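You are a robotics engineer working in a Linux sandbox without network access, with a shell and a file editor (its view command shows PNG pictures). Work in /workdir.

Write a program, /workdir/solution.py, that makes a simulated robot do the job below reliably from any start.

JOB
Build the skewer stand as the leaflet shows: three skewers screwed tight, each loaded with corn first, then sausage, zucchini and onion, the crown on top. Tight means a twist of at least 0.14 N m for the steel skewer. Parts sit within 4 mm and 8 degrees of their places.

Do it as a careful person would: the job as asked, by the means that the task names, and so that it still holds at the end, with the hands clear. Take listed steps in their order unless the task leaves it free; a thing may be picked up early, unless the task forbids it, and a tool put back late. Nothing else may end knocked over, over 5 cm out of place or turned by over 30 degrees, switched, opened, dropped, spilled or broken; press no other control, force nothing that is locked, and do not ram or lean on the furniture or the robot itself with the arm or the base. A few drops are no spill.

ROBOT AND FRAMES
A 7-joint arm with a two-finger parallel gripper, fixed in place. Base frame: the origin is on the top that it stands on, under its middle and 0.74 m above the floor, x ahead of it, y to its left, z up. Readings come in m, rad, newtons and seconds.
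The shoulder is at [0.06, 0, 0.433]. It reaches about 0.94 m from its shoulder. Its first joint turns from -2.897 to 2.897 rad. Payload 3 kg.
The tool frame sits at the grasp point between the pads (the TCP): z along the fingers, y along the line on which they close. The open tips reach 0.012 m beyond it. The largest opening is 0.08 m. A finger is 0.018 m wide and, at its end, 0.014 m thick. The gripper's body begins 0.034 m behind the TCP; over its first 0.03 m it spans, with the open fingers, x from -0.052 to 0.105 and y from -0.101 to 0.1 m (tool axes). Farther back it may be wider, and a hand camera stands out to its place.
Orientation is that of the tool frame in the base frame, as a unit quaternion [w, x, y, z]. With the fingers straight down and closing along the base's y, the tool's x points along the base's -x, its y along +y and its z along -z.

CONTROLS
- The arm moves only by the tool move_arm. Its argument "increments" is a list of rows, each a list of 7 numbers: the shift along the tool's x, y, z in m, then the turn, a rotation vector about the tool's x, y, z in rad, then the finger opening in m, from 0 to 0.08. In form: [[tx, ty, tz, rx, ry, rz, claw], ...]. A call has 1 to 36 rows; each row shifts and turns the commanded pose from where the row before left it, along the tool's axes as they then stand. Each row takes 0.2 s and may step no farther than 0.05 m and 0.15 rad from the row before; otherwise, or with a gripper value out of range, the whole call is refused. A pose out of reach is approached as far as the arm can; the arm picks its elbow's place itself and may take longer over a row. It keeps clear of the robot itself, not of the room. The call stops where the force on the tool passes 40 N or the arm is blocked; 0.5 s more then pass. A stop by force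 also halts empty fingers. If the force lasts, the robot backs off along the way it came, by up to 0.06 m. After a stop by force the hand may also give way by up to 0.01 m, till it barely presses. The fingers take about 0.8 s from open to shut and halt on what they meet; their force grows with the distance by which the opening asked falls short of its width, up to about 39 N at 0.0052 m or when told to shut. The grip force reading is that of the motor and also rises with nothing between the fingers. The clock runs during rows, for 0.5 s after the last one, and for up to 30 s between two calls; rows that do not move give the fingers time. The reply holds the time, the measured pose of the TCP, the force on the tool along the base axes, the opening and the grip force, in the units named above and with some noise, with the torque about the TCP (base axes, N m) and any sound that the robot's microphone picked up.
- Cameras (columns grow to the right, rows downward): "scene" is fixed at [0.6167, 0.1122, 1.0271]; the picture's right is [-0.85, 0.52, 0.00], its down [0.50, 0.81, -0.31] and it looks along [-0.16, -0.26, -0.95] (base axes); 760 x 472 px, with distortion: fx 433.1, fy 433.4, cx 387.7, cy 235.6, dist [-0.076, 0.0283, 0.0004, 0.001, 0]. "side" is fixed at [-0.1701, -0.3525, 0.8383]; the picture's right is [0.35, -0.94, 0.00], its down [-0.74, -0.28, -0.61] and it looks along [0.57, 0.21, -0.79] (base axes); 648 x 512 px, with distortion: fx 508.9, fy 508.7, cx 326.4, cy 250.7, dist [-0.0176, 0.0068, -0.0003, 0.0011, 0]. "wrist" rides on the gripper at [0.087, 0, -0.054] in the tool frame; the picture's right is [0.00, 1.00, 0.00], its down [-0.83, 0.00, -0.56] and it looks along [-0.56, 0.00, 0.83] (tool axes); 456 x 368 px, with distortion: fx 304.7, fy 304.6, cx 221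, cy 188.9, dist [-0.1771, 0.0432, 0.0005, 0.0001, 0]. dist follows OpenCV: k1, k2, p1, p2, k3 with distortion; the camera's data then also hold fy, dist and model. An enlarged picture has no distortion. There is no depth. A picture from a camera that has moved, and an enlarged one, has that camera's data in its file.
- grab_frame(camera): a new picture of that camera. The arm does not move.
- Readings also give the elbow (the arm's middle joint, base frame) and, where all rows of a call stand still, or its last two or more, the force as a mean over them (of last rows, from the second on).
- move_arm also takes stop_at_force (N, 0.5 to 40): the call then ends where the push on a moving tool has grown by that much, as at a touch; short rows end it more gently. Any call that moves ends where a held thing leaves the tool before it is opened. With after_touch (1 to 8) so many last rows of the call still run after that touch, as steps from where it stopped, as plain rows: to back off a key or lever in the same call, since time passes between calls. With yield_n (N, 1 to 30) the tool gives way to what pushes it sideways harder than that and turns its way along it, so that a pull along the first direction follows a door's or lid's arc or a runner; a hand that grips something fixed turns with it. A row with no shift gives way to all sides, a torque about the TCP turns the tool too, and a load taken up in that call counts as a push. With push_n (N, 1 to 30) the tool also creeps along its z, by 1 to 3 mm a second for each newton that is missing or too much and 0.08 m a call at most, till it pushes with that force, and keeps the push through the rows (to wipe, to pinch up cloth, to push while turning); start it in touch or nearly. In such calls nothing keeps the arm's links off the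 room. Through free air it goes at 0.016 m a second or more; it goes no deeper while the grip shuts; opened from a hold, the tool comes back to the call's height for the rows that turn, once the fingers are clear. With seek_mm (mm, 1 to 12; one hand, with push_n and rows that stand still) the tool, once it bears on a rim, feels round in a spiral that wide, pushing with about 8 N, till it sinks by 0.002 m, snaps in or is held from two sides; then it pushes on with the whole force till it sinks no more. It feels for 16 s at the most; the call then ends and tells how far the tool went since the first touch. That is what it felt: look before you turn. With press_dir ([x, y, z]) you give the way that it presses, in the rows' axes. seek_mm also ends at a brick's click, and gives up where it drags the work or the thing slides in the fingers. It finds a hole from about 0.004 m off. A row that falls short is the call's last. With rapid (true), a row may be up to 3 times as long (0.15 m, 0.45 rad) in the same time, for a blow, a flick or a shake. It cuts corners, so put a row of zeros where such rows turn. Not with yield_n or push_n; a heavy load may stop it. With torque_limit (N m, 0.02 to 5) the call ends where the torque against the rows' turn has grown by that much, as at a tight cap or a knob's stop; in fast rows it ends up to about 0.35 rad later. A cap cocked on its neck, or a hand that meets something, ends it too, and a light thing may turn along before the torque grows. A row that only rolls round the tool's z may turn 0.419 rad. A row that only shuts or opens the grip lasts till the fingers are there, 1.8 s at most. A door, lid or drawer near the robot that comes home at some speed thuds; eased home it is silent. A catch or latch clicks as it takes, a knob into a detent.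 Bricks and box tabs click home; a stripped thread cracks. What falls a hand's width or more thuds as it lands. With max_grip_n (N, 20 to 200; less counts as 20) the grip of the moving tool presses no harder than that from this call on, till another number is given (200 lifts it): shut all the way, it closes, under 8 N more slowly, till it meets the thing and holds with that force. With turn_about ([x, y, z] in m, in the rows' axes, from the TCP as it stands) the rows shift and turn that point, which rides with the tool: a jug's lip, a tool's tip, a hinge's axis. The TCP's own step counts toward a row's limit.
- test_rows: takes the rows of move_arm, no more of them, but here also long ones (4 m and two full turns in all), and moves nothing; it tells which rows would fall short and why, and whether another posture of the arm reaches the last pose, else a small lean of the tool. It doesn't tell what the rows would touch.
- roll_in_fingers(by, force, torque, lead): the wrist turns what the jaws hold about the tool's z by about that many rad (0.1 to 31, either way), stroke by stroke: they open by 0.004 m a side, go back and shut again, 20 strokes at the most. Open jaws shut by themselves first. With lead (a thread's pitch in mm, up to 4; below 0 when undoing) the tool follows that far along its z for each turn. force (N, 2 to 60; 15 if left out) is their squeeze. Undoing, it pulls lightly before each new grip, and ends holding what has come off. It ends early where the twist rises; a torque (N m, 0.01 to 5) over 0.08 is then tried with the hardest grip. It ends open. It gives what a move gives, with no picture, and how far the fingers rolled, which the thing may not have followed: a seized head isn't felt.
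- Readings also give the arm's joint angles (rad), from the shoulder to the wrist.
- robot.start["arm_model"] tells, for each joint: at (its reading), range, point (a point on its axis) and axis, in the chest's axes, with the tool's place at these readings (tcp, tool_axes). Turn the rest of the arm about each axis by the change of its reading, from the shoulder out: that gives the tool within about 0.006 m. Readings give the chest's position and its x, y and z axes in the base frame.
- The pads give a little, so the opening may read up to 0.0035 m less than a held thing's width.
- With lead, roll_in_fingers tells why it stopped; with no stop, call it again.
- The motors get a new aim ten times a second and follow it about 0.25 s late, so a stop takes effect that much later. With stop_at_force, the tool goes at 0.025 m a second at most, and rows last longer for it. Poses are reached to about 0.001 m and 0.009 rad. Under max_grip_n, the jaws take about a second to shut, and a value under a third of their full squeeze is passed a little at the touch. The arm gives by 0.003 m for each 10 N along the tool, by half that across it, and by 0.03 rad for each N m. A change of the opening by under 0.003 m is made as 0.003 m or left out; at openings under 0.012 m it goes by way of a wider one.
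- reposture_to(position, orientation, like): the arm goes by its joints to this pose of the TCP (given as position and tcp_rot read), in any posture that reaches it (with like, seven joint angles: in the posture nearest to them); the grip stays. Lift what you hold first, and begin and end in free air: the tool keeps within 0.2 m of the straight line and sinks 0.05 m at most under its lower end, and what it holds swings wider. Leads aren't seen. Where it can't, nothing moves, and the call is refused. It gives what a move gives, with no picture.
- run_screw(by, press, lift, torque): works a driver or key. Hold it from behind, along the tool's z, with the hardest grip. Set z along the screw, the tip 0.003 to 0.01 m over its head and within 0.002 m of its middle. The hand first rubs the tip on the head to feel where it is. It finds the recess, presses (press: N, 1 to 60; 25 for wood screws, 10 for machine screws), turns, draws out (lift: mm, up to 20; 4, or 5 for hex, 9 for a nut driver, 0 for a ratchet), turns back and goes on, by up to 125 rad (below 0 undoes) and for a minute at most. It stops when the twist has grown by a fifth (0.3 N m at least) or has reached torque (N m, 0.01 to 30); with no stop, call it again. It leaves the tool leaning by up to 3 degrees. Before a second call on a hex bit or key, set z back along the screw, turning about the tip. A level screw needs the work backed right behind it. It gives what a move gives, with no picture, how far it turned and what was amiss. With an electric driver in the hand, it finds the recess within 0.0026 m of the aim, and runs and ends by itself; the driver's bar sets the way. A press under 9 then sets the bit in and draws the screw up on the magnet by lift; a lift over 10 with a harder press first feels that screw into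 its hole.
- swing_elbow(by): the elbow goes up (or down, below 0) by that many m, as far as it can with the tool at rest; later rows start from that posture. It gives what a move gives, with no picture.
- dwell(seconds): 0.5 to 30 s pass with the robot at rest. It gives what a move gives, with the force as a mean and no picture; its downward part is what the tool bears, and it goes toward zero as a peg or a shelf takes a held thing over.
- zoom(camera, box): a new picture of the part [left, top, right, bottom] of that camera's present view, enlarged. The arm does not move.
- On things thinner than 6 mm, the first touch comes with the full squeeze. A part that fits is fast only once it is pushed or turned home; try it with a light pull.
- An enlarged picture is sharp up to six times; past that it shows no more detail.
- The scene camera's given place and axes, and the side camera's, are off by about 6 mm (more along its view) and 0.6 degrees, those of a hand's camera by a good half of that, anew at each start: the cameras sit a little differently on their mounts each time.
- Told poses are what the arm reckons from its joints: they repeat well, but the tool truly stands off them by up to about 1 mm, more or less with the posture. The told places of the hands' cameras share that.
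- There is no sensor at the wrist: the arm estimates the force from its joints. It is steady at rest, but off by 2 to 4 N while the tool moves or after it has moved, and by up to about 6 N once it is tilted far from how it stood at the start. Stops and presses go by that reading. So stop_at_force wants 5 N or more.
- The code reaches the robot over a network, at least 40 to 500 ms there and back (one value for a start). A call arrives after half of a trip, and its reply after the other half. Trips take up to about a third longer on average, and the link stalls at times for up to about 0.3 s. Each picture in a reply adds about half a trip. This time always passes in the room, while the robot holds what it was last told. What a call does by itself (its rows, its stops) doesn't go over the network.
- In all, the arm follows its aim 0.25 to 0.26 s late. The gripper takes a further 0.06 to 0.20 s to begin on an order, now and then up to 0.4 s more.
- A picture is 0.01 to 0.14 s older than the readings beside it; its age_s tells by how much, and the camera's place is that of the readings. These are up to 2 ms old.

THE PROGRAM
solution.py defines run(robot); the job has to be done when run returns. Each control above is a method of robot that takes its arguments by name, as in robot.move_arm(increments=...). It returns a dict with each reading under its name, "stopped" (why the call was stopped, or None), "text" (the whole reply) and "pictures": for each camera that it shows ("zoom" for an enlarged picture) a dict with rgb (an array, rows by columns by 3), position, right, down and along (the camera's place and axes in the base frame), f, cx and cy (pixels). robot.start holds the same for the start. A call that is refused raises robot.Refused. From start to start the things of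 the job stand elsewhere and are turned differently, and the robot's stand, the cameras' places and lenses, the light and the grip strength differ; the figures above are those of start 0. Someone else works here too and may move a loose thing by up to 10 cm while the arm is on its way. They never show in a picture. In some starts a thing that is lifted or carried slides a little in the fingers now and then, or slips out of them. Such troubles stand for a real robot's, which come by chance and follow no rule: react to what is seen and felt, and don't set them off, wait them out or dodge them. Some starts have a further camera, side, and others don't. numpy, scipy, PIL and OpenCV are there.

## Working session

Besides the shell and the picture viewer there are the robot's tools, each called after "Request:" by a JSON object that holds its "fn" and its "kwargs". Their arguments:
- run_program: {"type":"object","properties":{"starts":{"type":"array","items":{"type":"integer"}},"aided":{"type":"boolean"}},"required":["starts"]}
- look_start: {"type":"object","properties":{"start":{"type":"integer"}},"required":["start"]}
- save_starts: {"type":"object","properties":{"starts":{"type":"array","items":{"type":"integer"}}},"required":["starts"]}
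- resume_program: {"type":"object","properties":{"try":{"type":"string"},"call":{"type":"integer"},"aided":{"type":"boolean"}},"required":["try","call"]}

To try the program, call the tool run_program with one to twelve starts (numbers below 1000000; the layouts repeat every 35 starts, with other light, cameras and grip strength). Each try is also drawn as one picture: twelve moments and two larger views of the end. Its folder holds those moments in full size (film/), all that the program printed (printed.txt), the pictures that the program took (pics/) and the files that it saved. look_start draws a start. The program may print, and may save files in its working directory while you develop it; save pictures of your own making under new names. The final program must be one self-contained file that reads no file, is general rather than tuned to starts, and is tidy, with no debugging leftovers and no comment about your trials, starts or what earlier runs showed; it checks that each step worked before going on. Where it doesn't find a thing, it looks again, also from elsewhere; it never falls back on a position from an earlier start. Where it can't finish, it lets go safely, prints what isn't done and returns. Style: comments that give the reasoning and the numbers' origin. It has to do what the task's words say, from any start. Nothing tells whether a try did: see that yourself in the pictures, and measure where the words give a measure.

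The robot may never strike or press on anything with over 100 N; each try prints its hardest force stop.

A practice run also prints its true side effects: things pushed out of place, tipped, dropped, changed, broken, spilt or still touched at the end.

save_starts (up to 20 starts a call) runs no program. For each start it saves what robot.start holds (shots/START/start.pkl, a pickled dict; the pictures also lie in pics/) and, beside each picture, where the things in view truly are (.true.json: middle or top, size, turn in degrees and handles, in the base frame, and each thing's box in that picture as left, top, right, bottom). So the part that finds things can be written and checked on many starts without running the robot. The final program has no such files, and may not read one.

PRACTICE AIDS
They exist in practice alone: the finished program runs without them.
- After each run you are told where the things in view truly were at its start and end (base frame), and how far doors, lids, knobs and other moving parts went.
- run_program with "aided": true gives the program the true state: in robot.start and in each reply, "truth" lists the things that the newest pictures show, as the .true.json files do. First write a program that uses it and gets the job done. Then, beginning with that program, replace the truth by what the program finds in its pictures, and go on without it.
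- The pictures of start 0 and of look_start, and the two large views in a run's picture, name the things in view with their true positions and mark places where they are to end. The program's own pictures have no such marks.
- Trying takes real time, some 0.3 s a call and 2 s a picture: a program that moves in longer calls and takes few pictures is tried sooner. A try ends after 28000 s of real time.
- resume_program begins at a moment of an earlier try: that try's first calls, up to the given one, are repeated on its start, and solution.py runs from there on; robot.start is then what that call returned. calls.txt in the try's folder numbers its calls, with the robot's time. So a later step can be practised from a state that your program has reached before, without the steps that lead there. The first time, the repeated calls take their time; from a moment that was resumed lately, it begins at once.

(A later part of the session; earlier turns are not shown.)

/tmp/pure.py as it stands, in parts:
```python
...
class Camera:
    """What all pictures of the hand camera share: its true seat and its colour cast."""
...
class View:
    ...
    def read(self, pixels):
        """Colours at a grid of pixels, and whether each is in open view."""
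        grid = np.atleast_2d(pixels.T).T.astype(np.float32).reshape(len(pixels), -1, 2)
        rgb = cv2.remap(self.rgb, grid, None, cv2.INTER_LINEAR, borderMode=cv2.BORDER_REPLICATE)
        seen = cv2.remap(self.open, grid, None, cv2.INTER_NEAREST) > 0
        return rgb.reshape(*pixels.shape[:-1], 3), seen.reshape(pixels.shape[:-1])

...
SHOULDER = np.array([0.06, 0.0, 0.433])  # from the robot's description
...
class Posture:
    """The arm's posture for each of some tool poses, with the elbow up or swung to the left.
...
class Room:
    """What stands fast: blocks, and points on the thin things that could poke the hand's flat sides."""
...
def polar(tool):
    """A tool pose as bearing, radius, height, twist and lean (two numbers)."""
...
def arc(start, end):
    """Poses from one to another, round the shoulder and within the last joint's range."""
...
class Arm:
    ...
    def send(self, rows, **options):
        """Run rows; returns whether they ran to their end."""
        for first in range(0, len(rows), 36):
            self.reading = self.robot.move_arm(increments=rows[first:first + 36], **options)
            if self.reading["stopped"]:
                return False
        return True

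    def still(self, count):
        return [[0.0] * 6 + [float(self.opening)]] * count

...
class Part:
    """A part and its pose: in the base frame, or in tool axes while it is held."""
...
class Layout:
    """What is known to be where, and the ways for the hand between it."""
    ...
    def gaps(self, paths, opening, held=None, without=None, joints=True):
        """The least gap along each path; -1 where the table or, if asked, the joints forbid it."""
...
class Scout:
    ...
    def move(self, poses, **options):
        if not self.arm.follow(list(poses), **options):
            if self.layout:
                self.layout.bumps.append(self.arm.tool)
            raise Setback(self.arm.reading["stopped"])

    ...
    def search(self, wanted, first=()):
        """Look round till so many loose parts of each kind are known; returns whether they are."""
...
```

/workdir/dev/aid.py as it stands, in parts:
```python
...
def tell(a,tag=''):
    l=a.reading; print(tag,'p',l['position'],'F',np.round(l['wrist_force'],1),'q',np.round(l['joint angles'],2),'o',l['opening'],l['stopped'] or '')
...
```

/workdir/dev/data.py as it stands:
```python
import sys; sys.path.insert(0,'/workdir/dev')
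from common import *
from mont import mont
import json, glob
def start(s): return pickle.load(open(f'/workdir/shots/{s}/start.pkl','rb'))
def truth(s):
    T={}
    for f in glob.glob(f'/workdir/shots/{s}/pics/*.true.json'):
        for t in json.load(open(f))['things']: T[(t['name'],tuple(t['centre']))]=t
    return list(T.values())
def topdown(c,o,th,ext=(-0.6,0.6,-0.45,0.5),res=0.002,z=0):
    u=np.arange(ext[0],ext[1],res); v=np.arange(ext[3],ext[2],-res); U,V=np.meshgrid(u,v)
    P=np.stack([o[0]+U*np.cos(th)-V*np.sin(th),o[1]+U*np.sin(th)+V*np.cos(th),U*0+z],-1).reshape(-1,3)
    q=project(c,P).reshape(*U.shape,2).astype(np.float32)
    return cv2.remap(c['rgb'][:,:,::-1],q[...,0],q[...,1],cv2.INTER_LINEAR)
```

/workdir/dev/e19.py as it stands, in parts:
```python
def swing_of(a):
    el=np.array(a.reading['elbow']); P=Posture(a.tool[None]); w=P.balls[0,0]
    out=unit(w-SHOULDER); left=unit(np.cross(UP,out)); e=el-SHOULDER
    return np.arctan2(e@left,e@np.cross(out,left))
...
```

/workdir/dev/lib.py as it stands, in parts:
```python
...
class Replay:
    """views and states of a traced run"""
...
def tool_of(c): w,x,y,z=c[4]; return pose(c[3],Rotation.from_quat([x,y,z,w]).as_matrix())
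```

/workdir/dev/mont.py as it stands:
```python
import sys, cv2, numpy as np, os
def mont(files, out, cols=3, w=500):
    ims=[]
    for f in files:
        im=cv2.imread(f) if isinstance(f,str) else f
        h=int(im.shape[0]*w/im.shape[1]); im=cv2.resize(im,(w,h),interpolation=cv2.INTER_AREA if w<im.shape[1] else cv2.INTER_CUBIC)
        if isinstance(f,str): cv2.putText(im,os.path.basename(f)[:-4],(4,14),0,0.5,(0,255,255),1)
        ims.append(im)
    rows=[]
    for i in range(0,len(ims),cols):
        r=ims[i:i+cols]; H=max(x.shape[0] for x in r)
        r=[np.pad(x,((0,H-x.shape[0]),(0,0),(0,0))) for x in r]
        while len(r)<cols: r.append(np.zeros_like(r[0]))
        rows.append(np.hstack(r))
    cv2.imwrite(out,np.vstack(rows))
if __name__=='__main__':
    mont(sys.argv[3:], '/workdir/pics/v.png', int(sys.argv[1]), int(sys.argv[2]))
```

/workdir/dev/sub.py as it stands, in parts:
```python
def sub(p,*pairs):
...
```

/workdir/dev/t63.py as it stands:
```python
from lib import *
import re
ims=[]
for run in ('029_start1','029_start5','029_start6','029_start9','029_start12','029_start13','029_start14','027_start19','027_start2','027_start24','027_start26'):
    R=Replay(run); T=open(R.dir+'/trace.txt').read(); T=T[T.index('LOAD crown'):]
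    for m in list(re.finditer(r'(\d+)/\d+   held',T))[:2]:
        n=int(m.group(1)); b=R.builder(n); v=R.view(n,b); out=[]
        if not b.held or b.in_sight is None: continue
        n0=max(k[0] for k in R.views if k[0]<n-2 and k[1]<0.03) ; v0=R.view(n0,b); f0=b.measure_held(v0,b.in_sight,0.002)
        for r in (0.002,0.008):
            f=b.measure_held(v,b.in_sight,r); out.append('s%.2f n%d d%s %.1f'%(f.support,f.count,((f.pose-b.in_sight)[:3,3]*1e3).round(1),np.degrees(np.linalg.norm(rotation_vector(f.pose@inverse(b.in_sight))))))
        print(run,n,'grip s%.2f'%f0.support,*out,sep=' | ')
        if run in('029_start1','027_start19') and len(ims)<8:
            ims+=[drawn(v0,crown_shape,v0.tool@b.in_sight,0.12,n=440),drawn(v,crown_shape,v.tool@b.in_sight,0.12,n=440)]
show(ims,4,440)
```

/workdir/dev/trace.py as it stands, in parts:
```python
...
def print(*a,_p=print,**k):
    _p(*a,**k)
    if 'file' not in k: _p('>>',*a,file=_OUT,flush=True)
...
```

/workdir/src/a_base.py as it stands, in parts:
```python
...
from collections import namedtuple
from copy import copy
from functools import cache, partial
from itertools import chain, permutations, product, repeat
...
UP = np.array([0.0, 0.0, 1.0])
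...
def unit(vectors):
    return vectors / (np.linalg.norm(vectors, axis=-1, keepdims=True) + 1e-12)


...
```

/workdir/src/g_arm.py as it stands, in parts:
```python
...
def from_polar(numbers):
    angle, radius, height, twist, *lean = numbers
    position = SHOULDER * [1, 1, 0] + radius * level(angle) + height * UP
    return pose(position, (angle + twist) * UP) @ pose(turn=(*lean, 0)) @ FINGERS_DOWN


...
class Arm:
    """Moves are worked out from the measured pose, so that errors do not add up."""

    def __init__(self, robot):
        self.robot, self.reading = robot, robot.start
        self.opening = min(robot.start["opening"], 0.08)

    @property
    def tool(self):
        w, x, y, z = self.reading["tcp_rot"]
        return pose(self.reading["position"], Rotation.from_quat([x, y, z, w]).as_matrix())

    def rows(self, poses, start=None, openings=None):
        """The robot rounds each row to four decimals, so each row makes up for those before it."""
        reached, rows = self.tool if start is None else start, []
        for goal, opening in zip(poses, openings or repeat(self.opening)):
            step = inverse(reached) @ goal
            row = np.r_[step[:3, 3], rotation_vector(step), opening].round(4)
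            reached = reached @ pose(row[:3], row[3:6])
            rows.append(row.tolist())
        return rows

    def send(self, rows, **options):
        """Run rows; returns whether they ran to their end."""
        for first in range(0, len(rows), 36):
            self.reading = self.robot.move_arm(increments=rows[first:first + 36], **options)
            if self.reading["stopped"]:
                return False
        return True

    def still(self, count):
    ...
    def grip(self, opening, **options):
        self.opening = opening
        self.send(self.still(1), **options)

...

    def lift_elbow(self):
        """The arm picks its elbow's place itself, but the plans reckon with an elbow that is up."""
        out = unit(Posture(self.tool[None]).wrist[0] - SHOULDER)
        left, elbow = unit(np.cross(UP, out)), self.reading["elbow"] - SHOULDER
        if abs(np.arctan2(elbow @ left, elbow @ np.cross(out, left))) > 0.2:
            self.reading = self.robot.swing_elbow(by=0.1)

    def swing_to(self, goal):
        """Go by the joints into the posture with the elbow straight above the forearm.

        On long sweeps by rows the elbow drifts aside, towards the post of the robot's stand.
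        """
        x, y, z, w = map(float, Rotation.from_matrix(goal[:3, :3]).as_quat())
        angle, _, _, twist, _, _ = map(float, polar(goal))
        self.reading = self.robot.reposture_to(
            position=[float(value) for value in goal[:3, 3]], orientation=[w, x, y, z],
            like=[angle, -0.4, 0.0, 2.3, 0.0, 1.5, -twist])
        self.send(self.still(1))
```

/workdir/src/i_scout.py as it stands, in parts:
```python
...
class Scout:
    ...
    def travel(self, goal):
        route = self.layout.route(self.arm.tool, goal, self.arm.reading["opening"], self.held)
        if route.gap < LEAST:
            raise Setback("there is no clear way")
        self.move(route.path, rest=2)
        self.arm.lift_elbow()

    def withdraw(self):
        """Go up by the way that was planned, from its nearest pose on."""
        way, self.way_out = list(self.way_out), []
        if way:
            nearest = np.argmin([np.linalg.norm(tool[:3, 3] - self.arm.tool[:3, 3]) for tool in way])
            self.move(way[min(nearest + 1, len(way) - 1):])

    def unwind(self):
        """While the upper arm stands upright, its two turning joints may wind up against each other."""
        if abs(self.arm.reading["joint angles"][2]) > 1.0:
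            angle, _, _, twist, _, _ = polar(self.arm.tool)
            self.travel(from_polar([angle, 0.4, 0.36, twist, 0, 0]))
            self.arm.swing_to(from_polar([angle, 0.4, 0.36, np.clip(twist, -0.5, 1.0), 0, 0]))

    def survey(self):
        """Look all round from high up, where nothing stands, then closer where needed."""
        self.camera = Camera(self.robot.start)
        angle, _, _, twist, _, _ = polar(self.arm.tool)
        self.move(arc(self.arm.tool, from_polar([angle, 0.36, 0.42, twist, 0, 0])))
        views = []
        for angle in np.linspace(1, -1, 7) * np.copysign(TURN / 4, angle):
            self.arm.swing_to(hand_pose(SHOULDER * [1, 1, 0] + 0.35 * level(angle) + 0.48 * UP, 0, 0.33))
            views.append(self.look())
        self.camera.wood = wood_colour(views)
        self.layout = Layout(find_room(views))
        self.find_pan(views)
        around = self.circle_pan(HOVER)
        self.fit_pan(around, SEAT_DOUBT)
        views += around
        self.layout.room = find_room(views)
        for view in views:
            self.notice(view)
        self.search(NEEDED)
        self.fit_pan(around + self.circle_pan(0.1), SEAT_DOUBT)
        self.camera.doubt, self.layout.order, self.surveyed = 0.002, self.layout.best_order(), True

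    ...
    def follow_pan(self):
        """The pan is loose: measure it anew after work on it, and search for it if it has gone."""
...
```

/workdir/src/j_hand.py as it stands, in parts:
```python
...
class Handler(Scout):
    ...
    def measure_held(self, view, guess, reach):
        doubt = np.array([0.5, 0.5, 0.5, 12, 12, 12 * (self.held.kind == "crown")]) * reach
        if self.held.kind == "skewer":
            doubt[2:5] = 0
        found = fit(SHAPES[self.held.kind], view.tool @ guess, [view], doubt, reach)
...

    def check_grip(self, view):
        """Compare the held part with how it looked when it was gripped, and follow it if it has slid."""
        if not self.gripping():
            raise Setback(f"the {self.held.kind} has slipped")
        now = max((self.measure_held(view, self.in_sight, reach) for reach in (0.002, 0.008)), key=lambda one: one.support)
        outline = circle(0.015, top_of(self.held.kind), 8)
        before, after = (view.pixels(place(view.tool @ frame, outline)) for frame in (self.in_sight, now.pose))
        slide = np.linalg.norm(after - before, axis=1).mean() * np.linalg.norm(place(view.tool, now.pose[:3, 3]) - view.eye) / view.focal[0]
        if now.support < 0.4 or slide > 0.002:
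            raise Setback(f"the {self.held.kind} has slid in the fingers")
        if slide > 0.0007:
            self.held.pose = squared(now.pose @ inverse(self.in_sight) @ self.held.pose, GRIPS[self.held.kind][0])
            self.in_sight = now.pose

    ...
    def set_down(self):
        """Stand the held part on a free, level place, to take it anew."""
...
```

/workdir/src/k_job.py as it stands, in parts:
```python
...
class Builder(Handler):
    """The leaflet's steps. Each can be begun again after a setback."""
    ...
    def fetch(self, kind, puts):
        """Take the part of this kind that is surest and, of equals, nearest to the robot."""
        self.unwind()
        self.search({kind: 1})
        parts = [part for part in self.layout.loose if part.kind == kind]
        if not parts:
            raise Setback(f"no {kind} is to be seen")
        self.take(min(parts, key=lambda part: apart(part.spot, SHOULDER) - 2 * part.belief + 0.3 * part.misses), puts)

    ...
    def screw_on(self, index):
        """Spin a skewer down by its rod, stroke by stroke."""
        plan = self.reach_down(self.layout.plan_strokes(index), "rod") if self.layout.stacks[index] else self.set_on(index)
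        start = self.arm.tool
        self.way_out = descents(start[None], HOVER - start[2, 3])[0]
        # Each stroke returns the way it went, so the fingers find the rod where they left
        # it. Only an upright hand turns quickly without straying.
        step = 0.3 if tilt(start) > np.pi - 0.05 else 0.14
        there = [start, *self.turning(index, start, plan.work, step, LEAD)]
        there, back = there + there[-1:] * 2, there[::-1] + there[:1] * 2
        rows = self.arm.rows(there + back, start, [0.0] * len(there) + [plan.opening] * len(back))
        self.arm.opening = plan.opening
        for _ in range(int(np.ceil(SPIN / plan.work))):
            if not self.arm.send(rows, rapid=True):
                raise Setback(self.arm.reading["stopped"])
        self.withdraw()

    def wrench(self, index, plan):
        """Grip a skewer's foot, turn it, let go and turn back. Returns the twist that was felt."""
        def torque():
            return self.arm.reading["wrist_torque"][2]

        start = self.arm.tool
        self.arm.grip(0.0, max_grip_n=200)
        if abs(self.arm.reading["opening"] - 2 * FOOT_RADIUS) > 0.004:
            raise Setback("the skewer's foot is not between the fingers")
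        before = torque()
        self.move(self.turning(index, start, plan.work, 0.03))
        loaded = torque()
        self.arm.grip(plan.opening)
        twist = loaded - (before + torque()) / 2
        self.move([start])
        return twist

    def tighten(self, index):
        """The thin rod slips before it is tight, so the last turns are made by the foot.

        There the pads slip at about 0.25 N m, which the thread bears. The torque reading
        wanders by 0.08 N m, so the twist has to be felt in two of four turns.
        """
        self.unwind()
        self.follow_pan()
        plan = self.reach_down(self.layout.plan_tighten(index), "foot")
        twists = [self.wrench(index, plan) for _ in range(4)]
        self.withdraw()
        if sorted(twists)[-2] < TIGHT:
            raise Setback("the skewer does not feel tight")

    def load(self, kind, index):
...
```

```bash
cd /workdir && python3 - <<'E'
import re,glob,collections
d=collections.defaultdict(list)
for f in glob.glob('runs/02[6-9]_*/trace.txt'):
    k=None
    for l in open(f):
        m=re.match(r'\d+/\d+ (LOAD (\w+)|SCREW_ON)',l)
        if m: k=m.group(2) or 'skewer'
        m=re.search(r'held o.* s(\d\.\d\d)',l)
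        if m: d[k].append((float(m.group(1)),f.split('/')[1],l.split('/')[0]))
for k,v in d.items(): print(k,len(v),sorted(v)[:9])
E
cd dev && OMP_NUM_THREADS=1 python3 t63.py
```

```text
skewer 77 [(0.73, '029_start5', '224'), (0.75, '027_start29', '140'), (0.77, '027_start5', '71'), (0.79, '027_start29', '211'), (0.79, '027_start5', '141'), (0.79, '029_start5', '197'), (0.81, '027_start24', '81'), (0.81, '027_start5', '219'), (0.83, '027_start14', '147')]
corn 56 [(0.71, '029_start5', '281'), (0.73, '027_start26', '328'), (0.76, '029_start13', '301'), (0.8, '027_start29', '303'), (0.8, '029_start1', '296'), (0.8, '029_start5', '308'), (0.82, '027_start11', '296'), (0.82, '027_start14', '282'), (0.82, '027_start14', '324')]
sausage 54 [(0.69, '029_start12', '326'), (0.69, '029_start13', '384'), (0.72, '027_start26', '384'), (0.73, '027_start14', '345'), (0.73, '029_start6', '314'), (0.74, '029_start14', '447'), (0.75, '027_start11', '406'), (0.75, '027_start14', '365'), (0.75, '027_start29', '342')]
zucchini 48 [(0.12, '029_start12', '492'), (0.73, '027_start26', '451'), (0.77, '029_start5', '511'), (0.78, '027_start19', '459'), (0.78, '029_start13', '446'), (0.79, '027_start5', '459'), (0.79, '029_start12', '471'), (0.8, '027_start14', '430'), (0.8, '027_start5', '440')]
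onion 46 [(0.67, '027_start26', '503'), (0.69, '027_start5', '523'), (0.71, '029_start9', '609'), (0.72, '027_start14', '489'), (0.72, '027_start2', '505'), (0.72, '027_start29', '484'), (0.72, '029_start12', '558'), (0.72, '029_start12', '586'), (0.73, '029_start9', '605')]
crown 22 [(0.43, '029_start1', '656'), (0.44, '029_start1', '575'), (0.44, '029_start1', '602'), (0.45, '029_start1', '629'), (0.47, '029_start1', '548'), (0.48, '029_start1', '710'), (0.49, '029_start1', '683'), (0.49, '029_start1', '743'), (0.54, '027_start19', '567')]
029_start1 | 548 | grip s0.70 | s0.47 n133 d[0.  0.2 0.1] 0.6 | s0.55 n135 d[-0.7  1.7  1.6] 4.4
029_start1 | 575 | grip s0.74 | s0.44 n134 d[0.1 0.2 0.1] 0.5 | s0.58 n137 d[-1.  -1.7  2.7] 4.8
029_start5 | 608 | grip s0.78 | s0.85 n62 d[ 0.1  0.1 -0. ] 0.4 | s0.90 n62 d[-0.1 -0.1  0.5] 1.7
029_start6 | 477 | grip s0.82 | s0.81 n63 d[0.4 0.  0. ] 0.4 | s0.81 n63 d[ 0.3 -0.   2.1] 6.0
029_start9 | 648 | grip s0.82 | s0.79 n63 d[-0.2 -0.2  0.1] 0.4 | s0.83 n64 d[-1.1 -0.3  2.4] 5.0
029_start12 | 607 | grip s0.75 | s0.78 n60 d[0. 0. 0.] 0.5 | s0.82 n62 d[-0.5 -0.2  1. ] 1.8
029_start13 | 549 | grip s0.75 | s0.79 n63 d[ 0.5 -0.1 -0. ] 0.3 | s0.78 n64 d[ 0.5 -0.1  0.5] 1.8
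029_start14 | 609 | grip s0.66 | s0.63 n73 d[ 0.3  0.1 -0.2] 0.3 | s0.81 n74 d[ 1.3  0.3 -1.7] 2.7
027_start19 | 567 | grip s0.62 | s0.54 n93 d[-0.3  0.  -0.1] 1.1 | s0.79 n87 d[0.4 0.3 0.4] 6.0
027_start19 | 597 | grip s0.75 | s0.64 n61 d[0.9 0.5 0.9] 1.0 | s0.94 n65 d[-1.8  0.2  8.3] 3.4
027_start2 | 683 | grip s0.84 | s0.66 n87 d[ 0.   0.3 -0.2] 0.3 | s0.71 n85 d[ 0.2 -0.1 -0.9] 2.3
027_start24 | 596 | grip s0.30 | s0.68 n75 d[ 0.7 -0.2  0.5] 0.6 | s0.67 n76 d[ 1.4 -0.   0.1] 1.1
027_start26 | 595 | grip s0.81 | s0.67 n127 d[ 0.1  0.  -0.2] 0.6 | s0.63 n126 d[ 0.4 -0.  -0.8] 1.6
```

```bash
cd /workdir && cut -c1-200 runs/029_start15/trace.txt | sed -n 1,80p; cd dev; OMP_NUM_THREADS=1 python3 - <<'E'
from lib import *
R=Replay('029_start15')
for c in R.calls:
    if c[3] is not None and c[0]>100 and c[0]<160: print(c[0],c[2],np.round(c[3],3),np.round(c[5],2),np.round(polar(tool_of(c)),2))
E
```

```text
32/39   elbow -0.21 -> -0.13 q3 -0.83 [-0.1  0.2 -0.1]
57/82 surveyed; seat [-4.5 -0.2 -3.3] pan [ 0.3572 -0.1013] true-est [ 0.1 -0.9  0. ] tilt 0 {'skewer': [1.0, 1.0, 1.0], 'corn': [1.0, 1.0, 1.0], 'sausage': [1.0, 1.0, 1.0], 'zucchini': [1.0, 1.0, 1.0
57/82 SCREW_ON 0
62/89   locate 2 skewer True [ 0.389 -0.238  0.   ] tilt 0 true-est [-0.  -0.9  0. ] tilt 0
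62/89   plan gap 30 lean 0.30 r 0.41 twist -9 q3 -0.68
69/99   held o 0.0056 ref-est [-0.1  0.1 -0. ] now-ref [0.4 0.1 0.1] 0.0 deg s0.94 true-est [ 0.9  0.3 -0.9] tilt 0
71/103   ! stopped in row 15: touch z 0.1528 F [1.8, 0.4, -4.4]
71/103   sink off [-0.1 -0.2] -> [-0.7  0.3] z 0.0171
94/227   skewer [(0.092, -98.0, 0)]
94/227 TIGHTEN 0
102/236   follow_pan [-1.4  0.7] -0.12 deg true-est [ 0.5 -1.2  0. ] tilt 0
109/255   twist 0.31 0.028
113/261   twist 0.43 0.028
117/267   twist 0.39 0.028
121/273   twist 0.31 0.0284
122/275   skewer [(0.092, -119.0, 0)]
122/275 SCREW_ON 1
127/280   locate 2 skewer True [ 0.297 -0.33   0.   ] tilt 0 true-est [ 0.6 -0.2  0. ] tilt 0
127/280   plan gap 30 lean 0.00 r 0.41 twist 69 q3 -0.74
134/294   elbow -0.24 -> -0.15 q3 -2.39 [ 0.5 -0.3  0.1]
135/294   held o 0.0056 ref-est [ 0.1  0.1 -0. ] now-ref [-0.5  0.1  0. ] 0.0 deg s0.90 true-est [-0.2  0.3 -0.6] tilt 0
>> Try 1 to screw on skewer 2 failed: the pan is not where it was
138/299   elbow 0.39 -> 0.21 q3 -2.61 [0.1 0.1 0.4]
138/299   reposture from [ 2.23  0.4  -2.61  2.63  0.26  0.88 -3.33]
>> Try 2 to screw on skewer 2 failed: it found no way there; nothing moved
141/302   elbow 0.21 -> 0.11 q3 -2.84 [ 0.   0.1 -0.1]
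141/302   reposture from [ 2.46  0.37 -2.84  2.64  0.14  0.86 -3.24]
>> Try 3 to screw on skewer 2 failed: it found no way there; nothing moved
143/303   reposture from [ 2.46  0.37 -2.83  2.64  0.14  0.85 -3.23]
>> Try 4 to screw on skewer 2 failed: it found no way there; nothing moved
145/305   reposture from [ 2.42  0.37 -2.8   2.64  0.16  0.86 -3.25]
>> Try 5 to screw on skewer 2 failed: it found no way there; nothing moved
147/306   reposture from [ 2.38  0.38 -2.76  2.64  0.18  0.86 -3.26]
>> Try 6 to screw on skewer 2 failed: it found no way there; nothing moved
149/308   reposture from [ 2.35  0.38 -2.72  2.64  0.2   0.86 -3.28]
>> Try 7 to screw on skewer 2 failed: it found no way there; nothing moved
151/310   reposture from [ 2.35  0.38 -2.73  2.64  0.2   0.87 -3.28]
>> Try 8 to screw on skewer 2 failed: it found no way there; nothing moved
152/310 SET_DOWN
156/321   ! stopped in row 23: touch z 0.1361 F [0.7, 1.9, 1.1]
156/321   sink off [-0.1 -0.2] -> [-142.  -215.7] z 0.0065
160/327   elbow -0.50 -> -0.25 q3 -0.53 [ 0.1  0.  -0.3]
>> Not done: screw on skewer 2, tighten skewer 2, screw on skewer 3, tighten skewer 3, put corn on skewer 1, put corn on skewer 2, put corn on skewer 3, put sausage on skewer 1, put sausage on skewer 
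160/327 END real 346 cpu 12
102 move_arm [ 0.372 -0.108  0.21 ] [ 0.54 -0.19 -1.    2.92 -0.46  0.36 -1.3 ] [-0.33  0.33  0.21  1.61  0.01 -0.  ]
104 move_arm [ 0.322 -0.111  0.216] [ 0.32 -0.03 -0.62  2.74 -0.29  0.97  0.04] [-0.4   0.28  0.22  0.31 -0.13  0.55]
105 move_arm [ 0.322 -0.111  0.031] [ 0.17  0.68 -0.34  2.58  0.13  0.47 -0.21] [-0.4   0.28  0.03  0.31 -0.12  0.55]
106 move_arm [ 0.322 -0.113  0.031] [ 0.16  0.68 -0.34  2.58  0.13  0.47 -0.21] [-0.41  0.29  0.03  0.32 -0.12  0.55]
107 move_arm [ 0.322 -0.114  0.031] [ 0.06  0.67 -0.3   2.55  0.26  0.53 -0.16] [-0.41  0.29  0.03  0.07 -0.11  0.55]
108 move_arm [ 0.322 -0.114  0.031] [ 0.05  0.67 -0.3   2.55  0.26  0.53 -0.16] [-0.41  0.29  0.03  0.07 -0.11  0.55]
109 move_arm [ 0.322 -0.109  0.031] [ 0.18  0.68 -0.34  2.57  0.13  0.48 -0.18] [-0.39  0.28  0.03  0.29 -0.14  0.56]
110 move_arm [ 0.322 -0.111  0.031] [ 0.18  0.68 -0.35  2.57  0.13  0.48 -0.18] [-0.4   0.28  0.03  0.3  -0.14  0.56]
111 move_arm [ 0.324 -0.112  0.031] [ 0.07  0.67 -0.3   2.54  0.26  0.55 -0.13] [-0.4   0.29  0.03  0.05 -0.13  0.56]
112 move_arm [ 0.324 -0.112  0.031] [ 0.06  0.67 -0.3   2.54  0.26  0.55 -0.14] [-0.4   0.29  0.03  0.05 -0.12  0.56]
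113 move_arm [ 0.322 -0.106  0.03 ] [ 0.19  0.69 -0.34  2.58  0.12  0.47 -0.15] [-0.38  0.28  0.03  0.27 -0.15  0.56]
114 move_arm [ 0.322 -0.108  0.03 ] [ 0.19  0.68 -0.35  2.58  0.12  0.47 -0.15] [-0.39  0.28  0.03  0.27 -0.15  0.56]
115 move_arm [ 0.324 -0.109  0.031] [ 0.08  0.68 -0.3   2.54  0.25  0.55 -0.1 ] [-0.39  0.29  0.03  0.02 -0.15  0.56]
116 move_arm [ 0.323 -0.109  0.031] [ 0.07  0.68 -0.3   2.54  0.26  0.55 -0.11] [-0.39  0.29  0.03  0.03 -0.14  0.56]
117 move_arm [ 0.322 -0.103  0.029] [ 0.2   0.69 -0.34  2.58  0.12  0.47 -0.12] [-0.37  0.28  0.03  0.24 -0.17  0.55]
118 move_arm [ 0.321 -0.105  0.03 ] [ 0.2   0.69 -0.34  2.58  0.12  0.47 -0.13] [-0.38  0.28  0.03  0.25 -0.17  0.55]
119 move_arm [ 0.324 -0.105  0.03 ] [ 0.09  0.68 -0.29  2.54  0.25  0.54 -0.07] [-0.38  0.28  0.03 -0.   -0.16  0.56]
120 move_arm [ 0.324 -0.105  0.03 ] [ 0.09  0.68 -0.3   2.54  0.25  0.55 -0.07] [-0.38  0.28  0.03 -0.01 -0.16  0.56]
121 move_arm [ 0.324 -0.1    0.028] [ 0.2   0.69 -0.33  2.58  0.12  0.46 -0.1 ] [-0.36  0.28  0.03  0.22 -0.17  0.55]
122 move_arm [ 0.32  -0.111  0.215] [ 0.34 -0.03 -0.64  2.74 -0.3   0.97  0.04] [-0.4   0.28  0.21  0.32 -0.13  0.55]
124 move_arm [ 0.298 -0.328  0.209] [-0.04  0.09 -0.87  2.71  0.18  0.38 -1.34] [-0.94  0.41  0.21  1.2   0.    0.  ]
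126 move_arm [ 0.298 -0.33   0.181] [-0.11  0.22 -0.74  2.68  0.47  0.33 -1.55] [-0.95  0.41  0.18  1.21  0.    0.  ]
128 move_arm [ 0.298 -0.33   0.136] [-0.32  0.38 -0.48  2.62  0.76  0.26 -1.76] [-0.95  0.41  0.14  1.2   0.01 -0.  ]
129 move_arm [ 0.298 -0.33   0.136] [-0.32  0.38 -0.48  2.62  0.76  0.26 -1.76] [-0.95  0.41  0.14  1.2   0.   -0.01]
131 move_arm [ 0.297 -0.33   0.21 ] [-0.    0.09 -0.9   2.7   0.19  0.39 -1.35] [-0.95  0.41  0.21  1.21  0.    0.  ]
133 move_arm [ 0.384 -0.13   0.168] [ 1.63 -0.22 -2.2   2.82 -0.73  0.26 -2.6 ] [-0.38  0.35  0.17  3.12 -0.   -0.  ]
134 swing_elbow [ 0.384 -0.13   0.168] [ 1.88 -0.16 -2.39  2.84 -0.51  0.22 -2.76] [-0.38  0.35  0.17  3.12  0.   -0.01]
136 move_arm [ 0.385 -0.131  0.21 ] [ 1.74  0.13 -2.04  2.87  0.34  0.35 -3.36] [-0.38  0.35  0.21  3.12  0.   -0.  ]
137 move_arm [ 0.431 -0.149  0.36 ] [ 1.93  0.51 -2.31  2.62  0.46  0.94 -3.48] [-0.38  0.4   0.36  3.13 -0.   -0.  ]
138 swing_elbow [ 0.431 -0.149  0.361] [ 2.23  0.4  -2.61  2.63  0.26  0.88 -3.33] [-0.38  0.4   0.36  3.12 -0.   -0.  ]
140 move_arm [ 0.431 -0.149  0.36 ] [ 2.23  0.4  -2.6   2.63  0.26  0.88 -3.33] [-0.38  0.4   0.36  3.12 -0.   -0.  ]
141 swing_elbow [ 0.431 -0.149  0.36 ] [ 2.46  0.37 -2.84  2.64  0.14  0.86 -3.24] [-0.38  0.4   0.36  3.12 -0.   -0.  ]
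143 move_arm [ 0.431 -0.149  0.36 ] [ 2.46  0.37 -2.83  2.64  0.14  0.85 -3.23] [-0.38  0.4   0.36  3.12  0.    0.01]
145 move_arm [ 0.431 -0.149  0.36 ] [ 2.42  0.37 -2.8   2.64  0.16  0.86 -3.25] [-0.38  0.4   0.36  3.12 -0.   -0.  ]
147 move_arm [ 0.431 -0.149  0.36 ] [ 2.38  0.38 -2.76  2.64  0.18  0.86 -3.26] [-0.38  0.4   0.36  3.12 -0.   -0.  ]
149 move_arm [ 0.431 -0.149  0.359] [ 2.35  0.38 -2.72  2.64  0.2   0.86 -3.28] [-0.38  0.4   0.36  3.13  0.    0.01]
151 move_arm [ 0.431 -0.149  0.361] [ 2.35  0.38 -2.73  2.64  0.2   0.87 -3.28] [-0.38  0.4   0.36  3.13 -0.   -0.  ]
154 move_arm [ 0.151 -0.36   0.218] [ 0.94  0.08 -2.22  2.81  0.18  0.39 -2.36] [-1.32  0.37  0.22  2.23  0.   -0.01]
155 move_arm [ 0.151 -0.36   0.156] [ 1.08 -0.24 -2.56  2.76 -0.64  0.22 -1.78] [-1.32  0.37  0.16  2.23 -0.   -0.  ]
156 move_arm [ 0.15  -0.36   0.136] [ 0.96 -0.38 -2.5   2.69 -1.    0.26 -1.51] [-1.33  0.37  0.14  2.23 -0.   -0.  ]
157 move_arm [ 0.15  -0.36   0.136] [ 0.96 -0.38 -2.5   2.69 -1.    0.26 -1.51] [-1.33  0.37  0.14  2.23 -0.   -0.  ]
158 move_arm [ 0.15  -0.359  0.218] [-0.09 -0.17 -1.33  2.8  -0.39  0.41 -1.96] [-1.32  0.37  0.22  2.23 -0.   -0.01]
159 move_arm [ 0.159 -0.388  0.4  ] [-0.42 -0.62 -0.85  2.55 -0.51  1.09 -1.82] [-1.32  0.4   0.4   2.23  0.   -0.  ]
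```

```bash
cd /workdir && ls -t dev/e*.py | head -3; cat dev/aid.py; cat $(ls -t dev/e*.py | head -1); cat dev/mk.py
```

```text
dev/e19.py
dev/e18.py
dev/e17.py
import pickle
np.set_printoptions(precision=4,suppress=True,linewidth=200)
ROOMS={0: ([0.311, -0.226], [[0.7721, -0.586, 1.5708], [0.7805, -0.5865, 1.572], [0.7701, -0.588, 1.5675]]), 1: ([0.214, -0.373], [[0.6801, -0.6935, 1.5704], [0.6724, -0.6929, 1.5724], [0.6723, -0.6849, 1.5698]]), 2: ([0.428, 0.039], [[1.005, 0.1047, 2.3609], [1.0052, 0.1032, 2.356], [0.9984, 0.1014, 2.3596]]), 3: ([0.28, -0.325], [[0.7305, -0.6938, 1.5685], [0.7299, -0.6938, 1.567], [0.7274, -0.6912, 1.5684]]), 4: ([0.339, -0.173], [[0.7841, -0.5368, 1.5694], [0.7778, -0.5379, 1.5685], [0.781, -0.5346, 1.5684]]), 5: ([0.329, 0.101], [[1.0037, 0.1575, 2.3477], [1.0072, 0.1615, 2.3446], [0.9965, 0.1586, 2.3488]]), 6: ([0.224, -0.356], [[0.6795, -0.6928, 1.575], [0.6707, -0.6917, 1.5774], [0.6729, -0.6894, 1.5749]]), 7: ([0.313, -0.323], [[0.7724, -0.6908, 1.5747], [0.7637, -0.6926, 1.5773], [0.7642, -0.6904, 1.575]]), 8: ([0.301, 0.331], [[0.6951, 0.7815, 3.1361], [0.694, 0.78, 3.1375], [0.6929, 0.7755, 3.1362]]), 9: ([0.322, -0.324], [[0.771, -0.6819, 1.5756], [0.7603, -0.6829, 1.5831], [0.7599, -0.6775, 1.5755]]), 10: ([0.344, -0.289], [[0.774, -0.6367, 1.5708], [0.7686, -0.6366, 1.5663], [0.773, -0.637, 1.5694]]), 11: ([0.378, -0.309], [[0.8363, -0.6485, 1.5726], [0.8231, -0.6489, 1.572], [0.8269, -0.6442, 1.5731]]), 12: ([0.33, -0.325], [[0.7784, -0.6861, 1.564], [0.7676, -0.688, 1.5636], [0.7716, -0.6847, 1.5637]]), 13: ([0.28, -0.325], [[0.7384, -0.667, 1.5703], [0.7293, -0.671, 1.5707], [0.7323, -0.6679, 1.5711]]), 14: ([0.317, 0.389], [[0.6464, 0.8217, 3.1416], [0.6477, 0.8211, -3.1389], [0.6366, 0.822, -3.1406]]), 15: ([0.357,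 -0.102], [[0.9389, -0.0399, 2.3535], [0.9349, -0.0501, 2.3561], [0.9285, -0.0417, 2.3545]]), 16: ([0.356, 0.32], [[0.695, 0.7768, 3.1335], [0.6954, 0.7795, 3.1353], [0.6921, 0.772, 3.1344]]), 17: ([0.482, -0.011], [[1.029, 0.0584, 2.3527], [1.0274, 0.0555, 2.3519], [1.0256, 0.0577, 2.3539]]), 18: ([0.281, -0.317], [[0.7312, -0.6807, 1.5596], [0.7204, -0.6799, 1.5611], [0.7233, -0.6766, 1.5614]]), 19: ([0.488, 0.038], [[1.0383, 0.1385, 2.3611], [1.0413, 0.1404, 2.3578], [1.0343, 0.1376, 2.3606]]), 20: ([0.258, -0.313], [[0.7359, -0.6532, 1.5777], [0.7322, -0.6528, 1.579], [0.73, -0.6436, 1.5763]]), 21: ([0.316, -0.334], [[0.7985, -0.6809, 1.5631], [0.7856, -0.6817, 1.5623], [0.7898, -0.6798, 1.5631]]), 22: ([0.448, -0.001], [[1.0243, 0.0445, 2.3501], [1.0161, 0.0396, 2.3534], [1.0151, 0.0431, 2.3511]]), 23: ([0.269, -0.343], [[0.7329, -0.6465, 1.5708], [0.7303, -0.6467, 1.5659], [0.7317, -0.6472, 1.5676]]), 24: ([0.28, -0.225], [[0.7205, -0.5888, 1.5678], [0.7296, -0.5884, 1.5678], [0.7201, -0.5873, 1.5664]]), 25: ([0.289, 0.305], [[0.6905, 0.7818, 3.133], [0.6921, 0.7714, 3.1311], [0.6896, 0.7756, 3.1325]]), 26: ([0.38, -0.275], [[0.8442, -0.6266, 1.5772], [0.8367, -0.6264, 1.5767], [0.8374, -0.6294, 1.5786]]), 27: ([0.489, -0.039], [[1.0347, 0.0676, 2.3476], [1.0062, 0.0367, 2.3506], [1.0236, 0.066, 2.3477]]), 28: ([0.23, -0.325], [[0.6976, -0.6964, 1.5639], [0.6854, -0.697, 1.5623], [0.6925, -0.6948, 1.5655]]), 29: ([0.278, -0.317], [[0.7298, -0.6911, 1.5812], [0.7211, -0.69, 1.5837], [0.723, -0.6863, 1.5825]]), 30: ([0.312, -0.378], [[0.7796, -0.707, 1.5725], [0.7715, -0.7065, 1.5713], [0.7728, -0.6942, 1.5696]]), 31: ([0.33, -0.325], [[0.7928, -0.6939, 1.5708], [0.7706, -0.6964, 1.5699], [0.7926, -0.6942, 1.5699]]), 32: ([0.275, -0.322], [[0.7297, -0.6728, 1.5702],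 [0.7239, -0.6773, 1.5712], [0.7213, -0.6719, 1.5713]]), 33: ([0.41, 0.09], [[1.0065, 0.1728, 2.3531], [1.0014, 0.1667, 2.3518], [1.0011, 0.1692, 2.3533]]), 34: ([0.332, 0.119], [[0.9701, 0.1394, 2.3623], [0.9703, 0.137, 2.3554], [0.9652, 0.1372, 2.3617]])}
KIND={'corn wheel':'corn','sausage slice':'sausage','zucchini slice':'zucchini','onion slice':'onion','steel skewer':'skewer','skewer crown':'crown','skewer pan':'pan'}
def true_pose(t,room=None):
    k=KIND[t['name']]; c=np.array(t['centre']); yaw=np.radians(t['yaw'])
    if k=='pan': return pose(c*[1,1,0],(yaw-np.pi/2)*UP)@pose((-0.0117,0,0))
    if k=='crown': return pose(c-0.017*UP,(yaw+np.pi/2)*UP)@pose((-0.0105,0,0))
    P=pose(c)
    if t['tilt']>3 and room is not None and k in FOODS:
        l=place(inverse(room.frames[1]),c); d=np.r_[l[:2]-BOARD[0,:2],BOARD[1,:2]-l[:2]]; i=d.argmin()
        out=room.corner[:3,:3]@[[-1,0,0],[0,-1,0],[1,0,0],[0,1,0]][i]
        P=pose(c,np.cross(UP,out)*np.radians(t['tilt']))
    return P@pose(-(FOODS[k].height if k in FOODS else SKEWER_LENGTH)/2*UP)

def aid_layout(T):
    T=[t for t in T if t['name'] in KIND]; pan=[true_pose(t) for t in T if t['name']=='skewer pan'][0]
    s=min(ROOMS,key=lambda s:apart(ROOMS[s][0],pan[:3,3])); room=Room(*[pose((x,y,0),a*UP) for x,y,a in ROOMS[s][1]])
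    lay=Layout(room,pan); lay.loose=[Part(KIND[t['name']],true_pose(t,room)) for t in T if t['name']!='skewer pan']
    return lay
def tell(a,tag=''):
    l=a.reading; print(tag,'p',l['position'],'F',np.round(l['wrist_force'],1),'q',np.round(l['joint angles'],2),'o',l['opening'],l['stopped'] or '')
LOG=[]
def snap(robot,a,cam,tag,**extra):
    g=robot.grab_frame(camera='wrist'); p=g['pictures']['wrist']
    LOG.append(dict(tag=tag,pic={k:v for k,v in p.items() if k!='rgb'},truth=g.get('truth'),opening=a.reading['opening'],tool=a.tool,**extra))
    return View(p,cam,a.reading['opening'])
def dump(robot):
    st=dict(robot.start); st['pictures']={'wrist':{k:v for k,v in st['pictures']['wrist'].items() if k!='rgb'}}
    pickle.dump((LOG,st),open('log.pkl','wb'))
def swing_of(a):
    el=np.array(a.reading['elbow']); P=Posture(a.tool[None]); w=P.balls[0,0]
    out=unit(w-SHOULDER); left=unit(np.cross(UP,out)); e=el-SHOULDER
    return np.arctan2(e@left,e@np.cross(out,left))
def run(robot):
    a=Arm(robot)
    def t(tag): print(tag,np.round(a.reading['position'],4),np.round(a.reading['joint angles'],2),'swing %.2f'%swing_of(a),'t',a.reading['time'])
    a.follow(arc(a.tool,from_polar([polar(a.tool)[0],0.4,0.36,0,0,0])))
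    for (x,y),tw,pitch in (((0.45,-0.05),-0.75,0.15),((0.33,0.1),1.6,0.3),((0.33,0.1),-1.6,0.45),((0.6,0.1),1.6,0.45),((0.6,0.1),-1.6,0.3)):
        a.follow(arc(a.tool,hand_pose((0.4,0.1,0.33),0,0)))
        g=hand_pose((x,y,0.33),tw,pitch)
        a.follow(arc(a.tool,g),rest=2); t('arrive')
        try:
            r=robot.swing_elbow(by=0.2); a.reading=r; t(' swung'); print('   ',r['text'][:200].replace('\n',' | '))
        except robot.Refused as e: print('refused',e)
        a.follow([shifted(g,-0.14*UP)],rest=2); t(' down')
        a.follow([g],rest=2); t(' up')
# builds solution.py = src + the given dev files
import sys,glob
src=''.join(open(f).read() for f in sorted(glob.glob('/workdir/src/[a-y]_*.py')))
for f in sys.argv[1:]: src+='\n'+open(f).read()
open('/workdir/solution.py','w').write(src)
```

```bash
cd /workdir/dev && python3 - <<'E'
from sub import sub
sub('src/a_base.py','from copy import copy\n','from contextlib import suppress\nfrom copy import copy\n')
sub('src/g_arm.py',('    def lift_elbow(self):','    def swing_to'),'''    @property
    def winding(self):
        """How far the upper arm's two turning joints have run against each other."""
        return abs(self.reading["joint angles"][2])

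    def lift_elbow(self):
        """The arm picks its elbow's place itself, but the plans reckon with an elbow that is up.

        Once the upper arm is wound by nearly a quarter turn, lifting would wind it further.
        """
        out = unit(Posture(self.tool[None]).wrist[0] - SHOULDER)
        left, elbow = unit(np.cross(UP, out)), self.reading["elbow"] - SHOULDER
        if abs(np.arctan2(elbow @ left, elbow @ np.cross(out, left))) > 0.2 and self.winding < 1.4:
            self.reading = self.robot.swing_elbow(by=0.1)

''')
sub('src/i_scout.py',('    def unwind(self):','    def survey'),'''    def unwind(self):
        """Turn a wound upper arm back, with the empty hand where that arm stands upright.

        There it hardly moves anything else. If the robot refuses, the work can still go on.
        """
        if self.arm.winding > 1.0 and not self.held:
            angle, _, _, twist, _, _ = polar(self.arm.tool)
            goals = np.array([from_polar([angle + aside, 0.53, 0.385, np.clip(twist, -0.5, 1.0), 0, 0])
                              for aside in (0, -0.3, 0.3, -0.6, 0.6)])
            goal = goals[self.layout.gaps(goals[:, None], 0.08).argmax()]
            self.travel(goal)
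            with suppress(self.robot.Refused):
                self.arm.swing_to(goal)

''')
sub('src/j_hand.py','''        now = max((self.measure_held(view, self.in_sight, reach) for reach in (0.002, 0.008)), key=lambda one: one.support)
''','''        # A wide search always finds a few more edges in the background, so it has to win clearly.
        near, wide = (self.measure_held(view, self.in_sight, reach) for reach in (0.002, 0.008))
        now = wide if wide.support > near.support + 0.2 else near
''','now.support < 0.4 or','now.support < 0.3 or',
'''            self.unwind()
            self.follow_pan()
        if self.held:
            self.set_down()
''','''            self.follow_pan()
        if self.held:
            self.set_down()
''')
sub('src/k_job.py','''    def wrench(self, index, plan):''','''    def wrench(self, index, start, plan):''','''        start = self.arm.tool
        self.arm.grip(0.0, max_grip_n=200)''','''        self.arm.grip(0.0, max_grip_n=200)''',
'''        twists = [self.wrench(index, plan) for _ in range(4)]
        self.withdraw()
''','''        start = self.arm.tool
        twists = [self.wrench(index, start, plan) for _ in range(4)]
        self.withdraw()
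        self.follow_pan()
''')
E
cat > e20.py <<'E'
def restore(robot,run,n):
    S=pickle.load(open(f'/workdir/runs/{run}/states.pkl','rb'))[0]; st=S[max(k for k in S if k<=n)]
    b=Builder.__new__(Builder); b.robot=robot; b.arm=Arm(robot); b.camera=Camera.__new__(Camera); b.camera.__dict__.update(error=st['error'],wood=st['wood'],seat=st['seat'],doubt=0.002)
    L=b.layout=Layout(Room(*st['room']),st['pan']); L.order=st.get('order',(0,1,2)); L.stacks=[list(x) for x in st['stacks']]; L.loose=[Part(*p) for p in st['loose']]
    b.held=st['held'] and Part(*st['held'][:2]); b.in_sight=st['held'] and st['held'][2]; b.surveyed=True; b.way_out=[]
    if b.held: b.arm.opening=0.0
    return b
def _run(robot):
    b=restore(robot,'029_start15',151); tell(b.arm,'start')
    h,b.held=b.held,None
    b.unwind(); tell(b.arm,'unwound'); print(b.arm.reading['text'][:300])
E
cd .. && python3 dev/mk.py dev/trace.py dev/aid.py dev/e20.py
```

```text
(no output)
```

Request:
{"fn": "resume_program", "kwargs": {"try": "029_start15", "call": 151, "aided": true}}

```text
start 15: the program ran to its end; ended at 330 s after 3 calls; force stops 0; side effects: none; picture: runs/030_start15/film.png
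truly, at the start (base frame, m): skewer pan middle [0.349, -0.094, 0.013], turned -134.0 degrees; corn wheel middle [0.583, -0.057, 0.023], turned -138.0 degrees; sausage slice middle [0.37, 0.116, 0.019], turned -148.0 degrees; zucchini slice middle [0.8, -0.018, 0.011], turned 23.0 degrees; onion slice middle [0.675, 0.138, 0.012], turned -149.0 degrees; corn wheel middle [0.327, 0.255, 0.014], turned -4.0 degrees; sausage slice middle [0.52, -0.014, 0.022], turned 96.0 degrees; zucchini slice middle [0.532, -0.111, 0.02], turned -25.0 degrees; onion slice middle [0.48, -0.163, 0.012], turned -133.0 degrees; corn wheel middle [0.524, 0.172, 0.023], turned -6.0 degrees; sausage slice middle [0.276, 0.036, 0.013], turned 50.0 degrees; zucchini slice middle [0.574, 0.246, 0.011], turned 26.0 degrees; onion slice middle [0.728, -0.103, 0.012], turned 165.0 degrees; skewer crown middle [0.158, -0.248, 0.017], turned -129.0 degrees; steel skewer middle [0.389, -0.239, 0.078], turned -153.0 degrees; steel skewer middle [0.298, -0.33, 0.078], turned -157.0 degrees
truly, at the end (base frame, m): skewer pan middle [0.346, -0.086, 0.013], turned -139.0 degrees; corn wheel middle [0.583, -0.057, 0.023], turned -138.0 degrees; sausage slice middle [0.37, 0.116, 0.019], turned -148.0 degrees; zucchini slice middle [0.8, -0.018, 0.011], turned 23.0 degrees; onion slice middle [0.675, 0.138, 0.012], turned -149.0 degrees; corn wheel middle [0.327, 0.255, 0.014], turned -4.0 degrees; sausage slice middle [0.52, -0.014, 0.022], turned 96.0 degrees; zucchini slice middle [0.532, -0.111, 0.02], turned -25.0 degrees; onion slice middle [0.48, -0.163, 0.012], turned -133.0 degrees; corn wheel middle [0.524, 0.172, 0.023], turned -6.0 degrees; sausage slice middle [0.276, 0.036, 0.013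], turned 50.0 degrees; zucchini slice middle [0.574, 0.246, 0.011], turned 26.0 degrees; onion slice middle [0.728, -0.103, 0.012], turned 165.0 degrees; skewer crown middle [0.158, -0.248, 0.017], turned -129.0 degrees; steel skewer middle [0.312, -0.103, 0.092], turned -119.0 degrees; steel skewer middle [0.149, -0.36, 0.078], turned -118.0 degrees
start p [0.15, -0.3598, 0.2182] F [0.8 1.9 0.3] q [-0.12 -0.15 -1.28  2.8  -0.35  0.41 -1.99] o 0.0176 
unwound p [0.1888, -0.5141, 0.385] F [2.3 0.4 0.3] q [-0.26 -0.   -1.07  2.19 -0.    0.95 -1.  ] o 0.0 
time: 329.8
position: [0.1888, -0.5141, 0.385]
tcp_rot: [0.0, 0.162, 0.987, 0.0]
wrist_force: [2.3, 0.4, 0.3]
mean force: [2.35, 0.48, 0.29]
wrist_torque: [0.06, 0.25, -0.1]
opening: 0.0
grip_force: 28.6
joint angles: [-0.255, -0.002, -1.07, 2.194, -0.002, 0.949, -0.998]
elbow: [0.079, -0.0799, 0.74
```

```bash
cd /workdir && tail -28 runs/029_start15/calls.txt | cut -c1-150; cat runs/030_start15/calls.txt | tail -4| cut -c1-200; cat runs/030_start15/trace.txt
```

```text
126 280.4 s move_arm
127 280.5 s grab_frame
128 283.0 s move_arm
129 284.2 s move_arm
130 284.2 s grab_frame
131 286.1 s move_arm
132 286.2 s test_rows
133 292.9 s move_arm
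134 294.1 s swing_elbow
135 294.1 s grab_frame
136 295.3 s move_arm
137 297.5 s move_arm
138 298.7 s swing_elbow
139 300.4 s move_arm
140 301.5 s swing_elbow
141 303.2 s move_arm
142 304.8 s move_arm
143 306.5 s move_arm
144 308.1 s move_arm
145 309.8 s move_arm
146 310.0 s test_rows
147 314.6 s move_arm
148 315.6 s move_arm
149 320.8 s move_arm
150 321.8 s move_arm
151 323.4 s move_arm
152 325.8 s move_arm
153 327.1 s swing_elbow
151 323.0 s move_arm
152 326.6 s move_arm
153 329.0 s reposture_to
154 329.8 s move_arm
>> start p [0.15, -0.3598, 0.2182] F [0.8 1.9 0.3] q [-0.12 -0.15 -1.28  2.8  -0.35  0.41 -1.99] o 0.0176 
>> unwound p [0.1888, -0.5141, 0.385] F [2.3 0.4 0.3] q [-0.26 -0.   -1.07  2.19 -0.    0.95 -1.  ] o 0.0 
>> time: 329.8
position: [0.1888, -0.5141, 0.385]
tcp_rot: [0.0, 0.162, 0.987, 0.0]
wrist_force: [2.3, 0.4, 0.3]
mean force: [2.35, 0.48, 0.29]
wrist_torque: [0.06, 0.25, -0.1]
opening: 0.0
grip_force: 28.6
joint angles: [-0.255, -0.002, -1.07, 2.194, -0.002, 0.949, -0.998]
elbow: [0.079, -0.0799, 0.74
3/330 END real 4 cpu 1
```

```bash
cd /workdir && python3 - <<'E'
s=open('dev/e20.py').read()
s=s[:s.index('def _run')]+'''def _run(robot):
    b=restore(robot,'029_start15',151); a=b.arm; tell(a,'start'); b.held=None
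    angle=polar(a.tool)[0]
    for r,z in ((0.53,0.385),(0.4,0.36),(0.56,0.3),(0.4,0.36)):
        g=from_polar([angle,r,z,1.0,0,0]); b.move(arc(a.tool,g),rest=2); tell(a,'rows %.2f'%swing_of(a))
        x,y,z,w=map(float,Rotation.from_matrix(g[:3,:3]).as_quat())
        try:
            a.reading=robot.reposture_to(position=[float(v) for v in g[:3,3]],orientation=[w,x,y,z],like=[float(angle),-0.4,0.0,2.3,0.0,1.5,-1.0]); tell(a,' repost %.2f'%swing_of(a))
        except robot.Refused as e: print('refused',e)
        a.send(a.still(1)); tell(a,' still')
'''
open('dev/e20.py','w').write(s)
E
python3 dev/mk.py dev/trace.py dev/aid.py dev/e20.py
```

```text
(no output)
```

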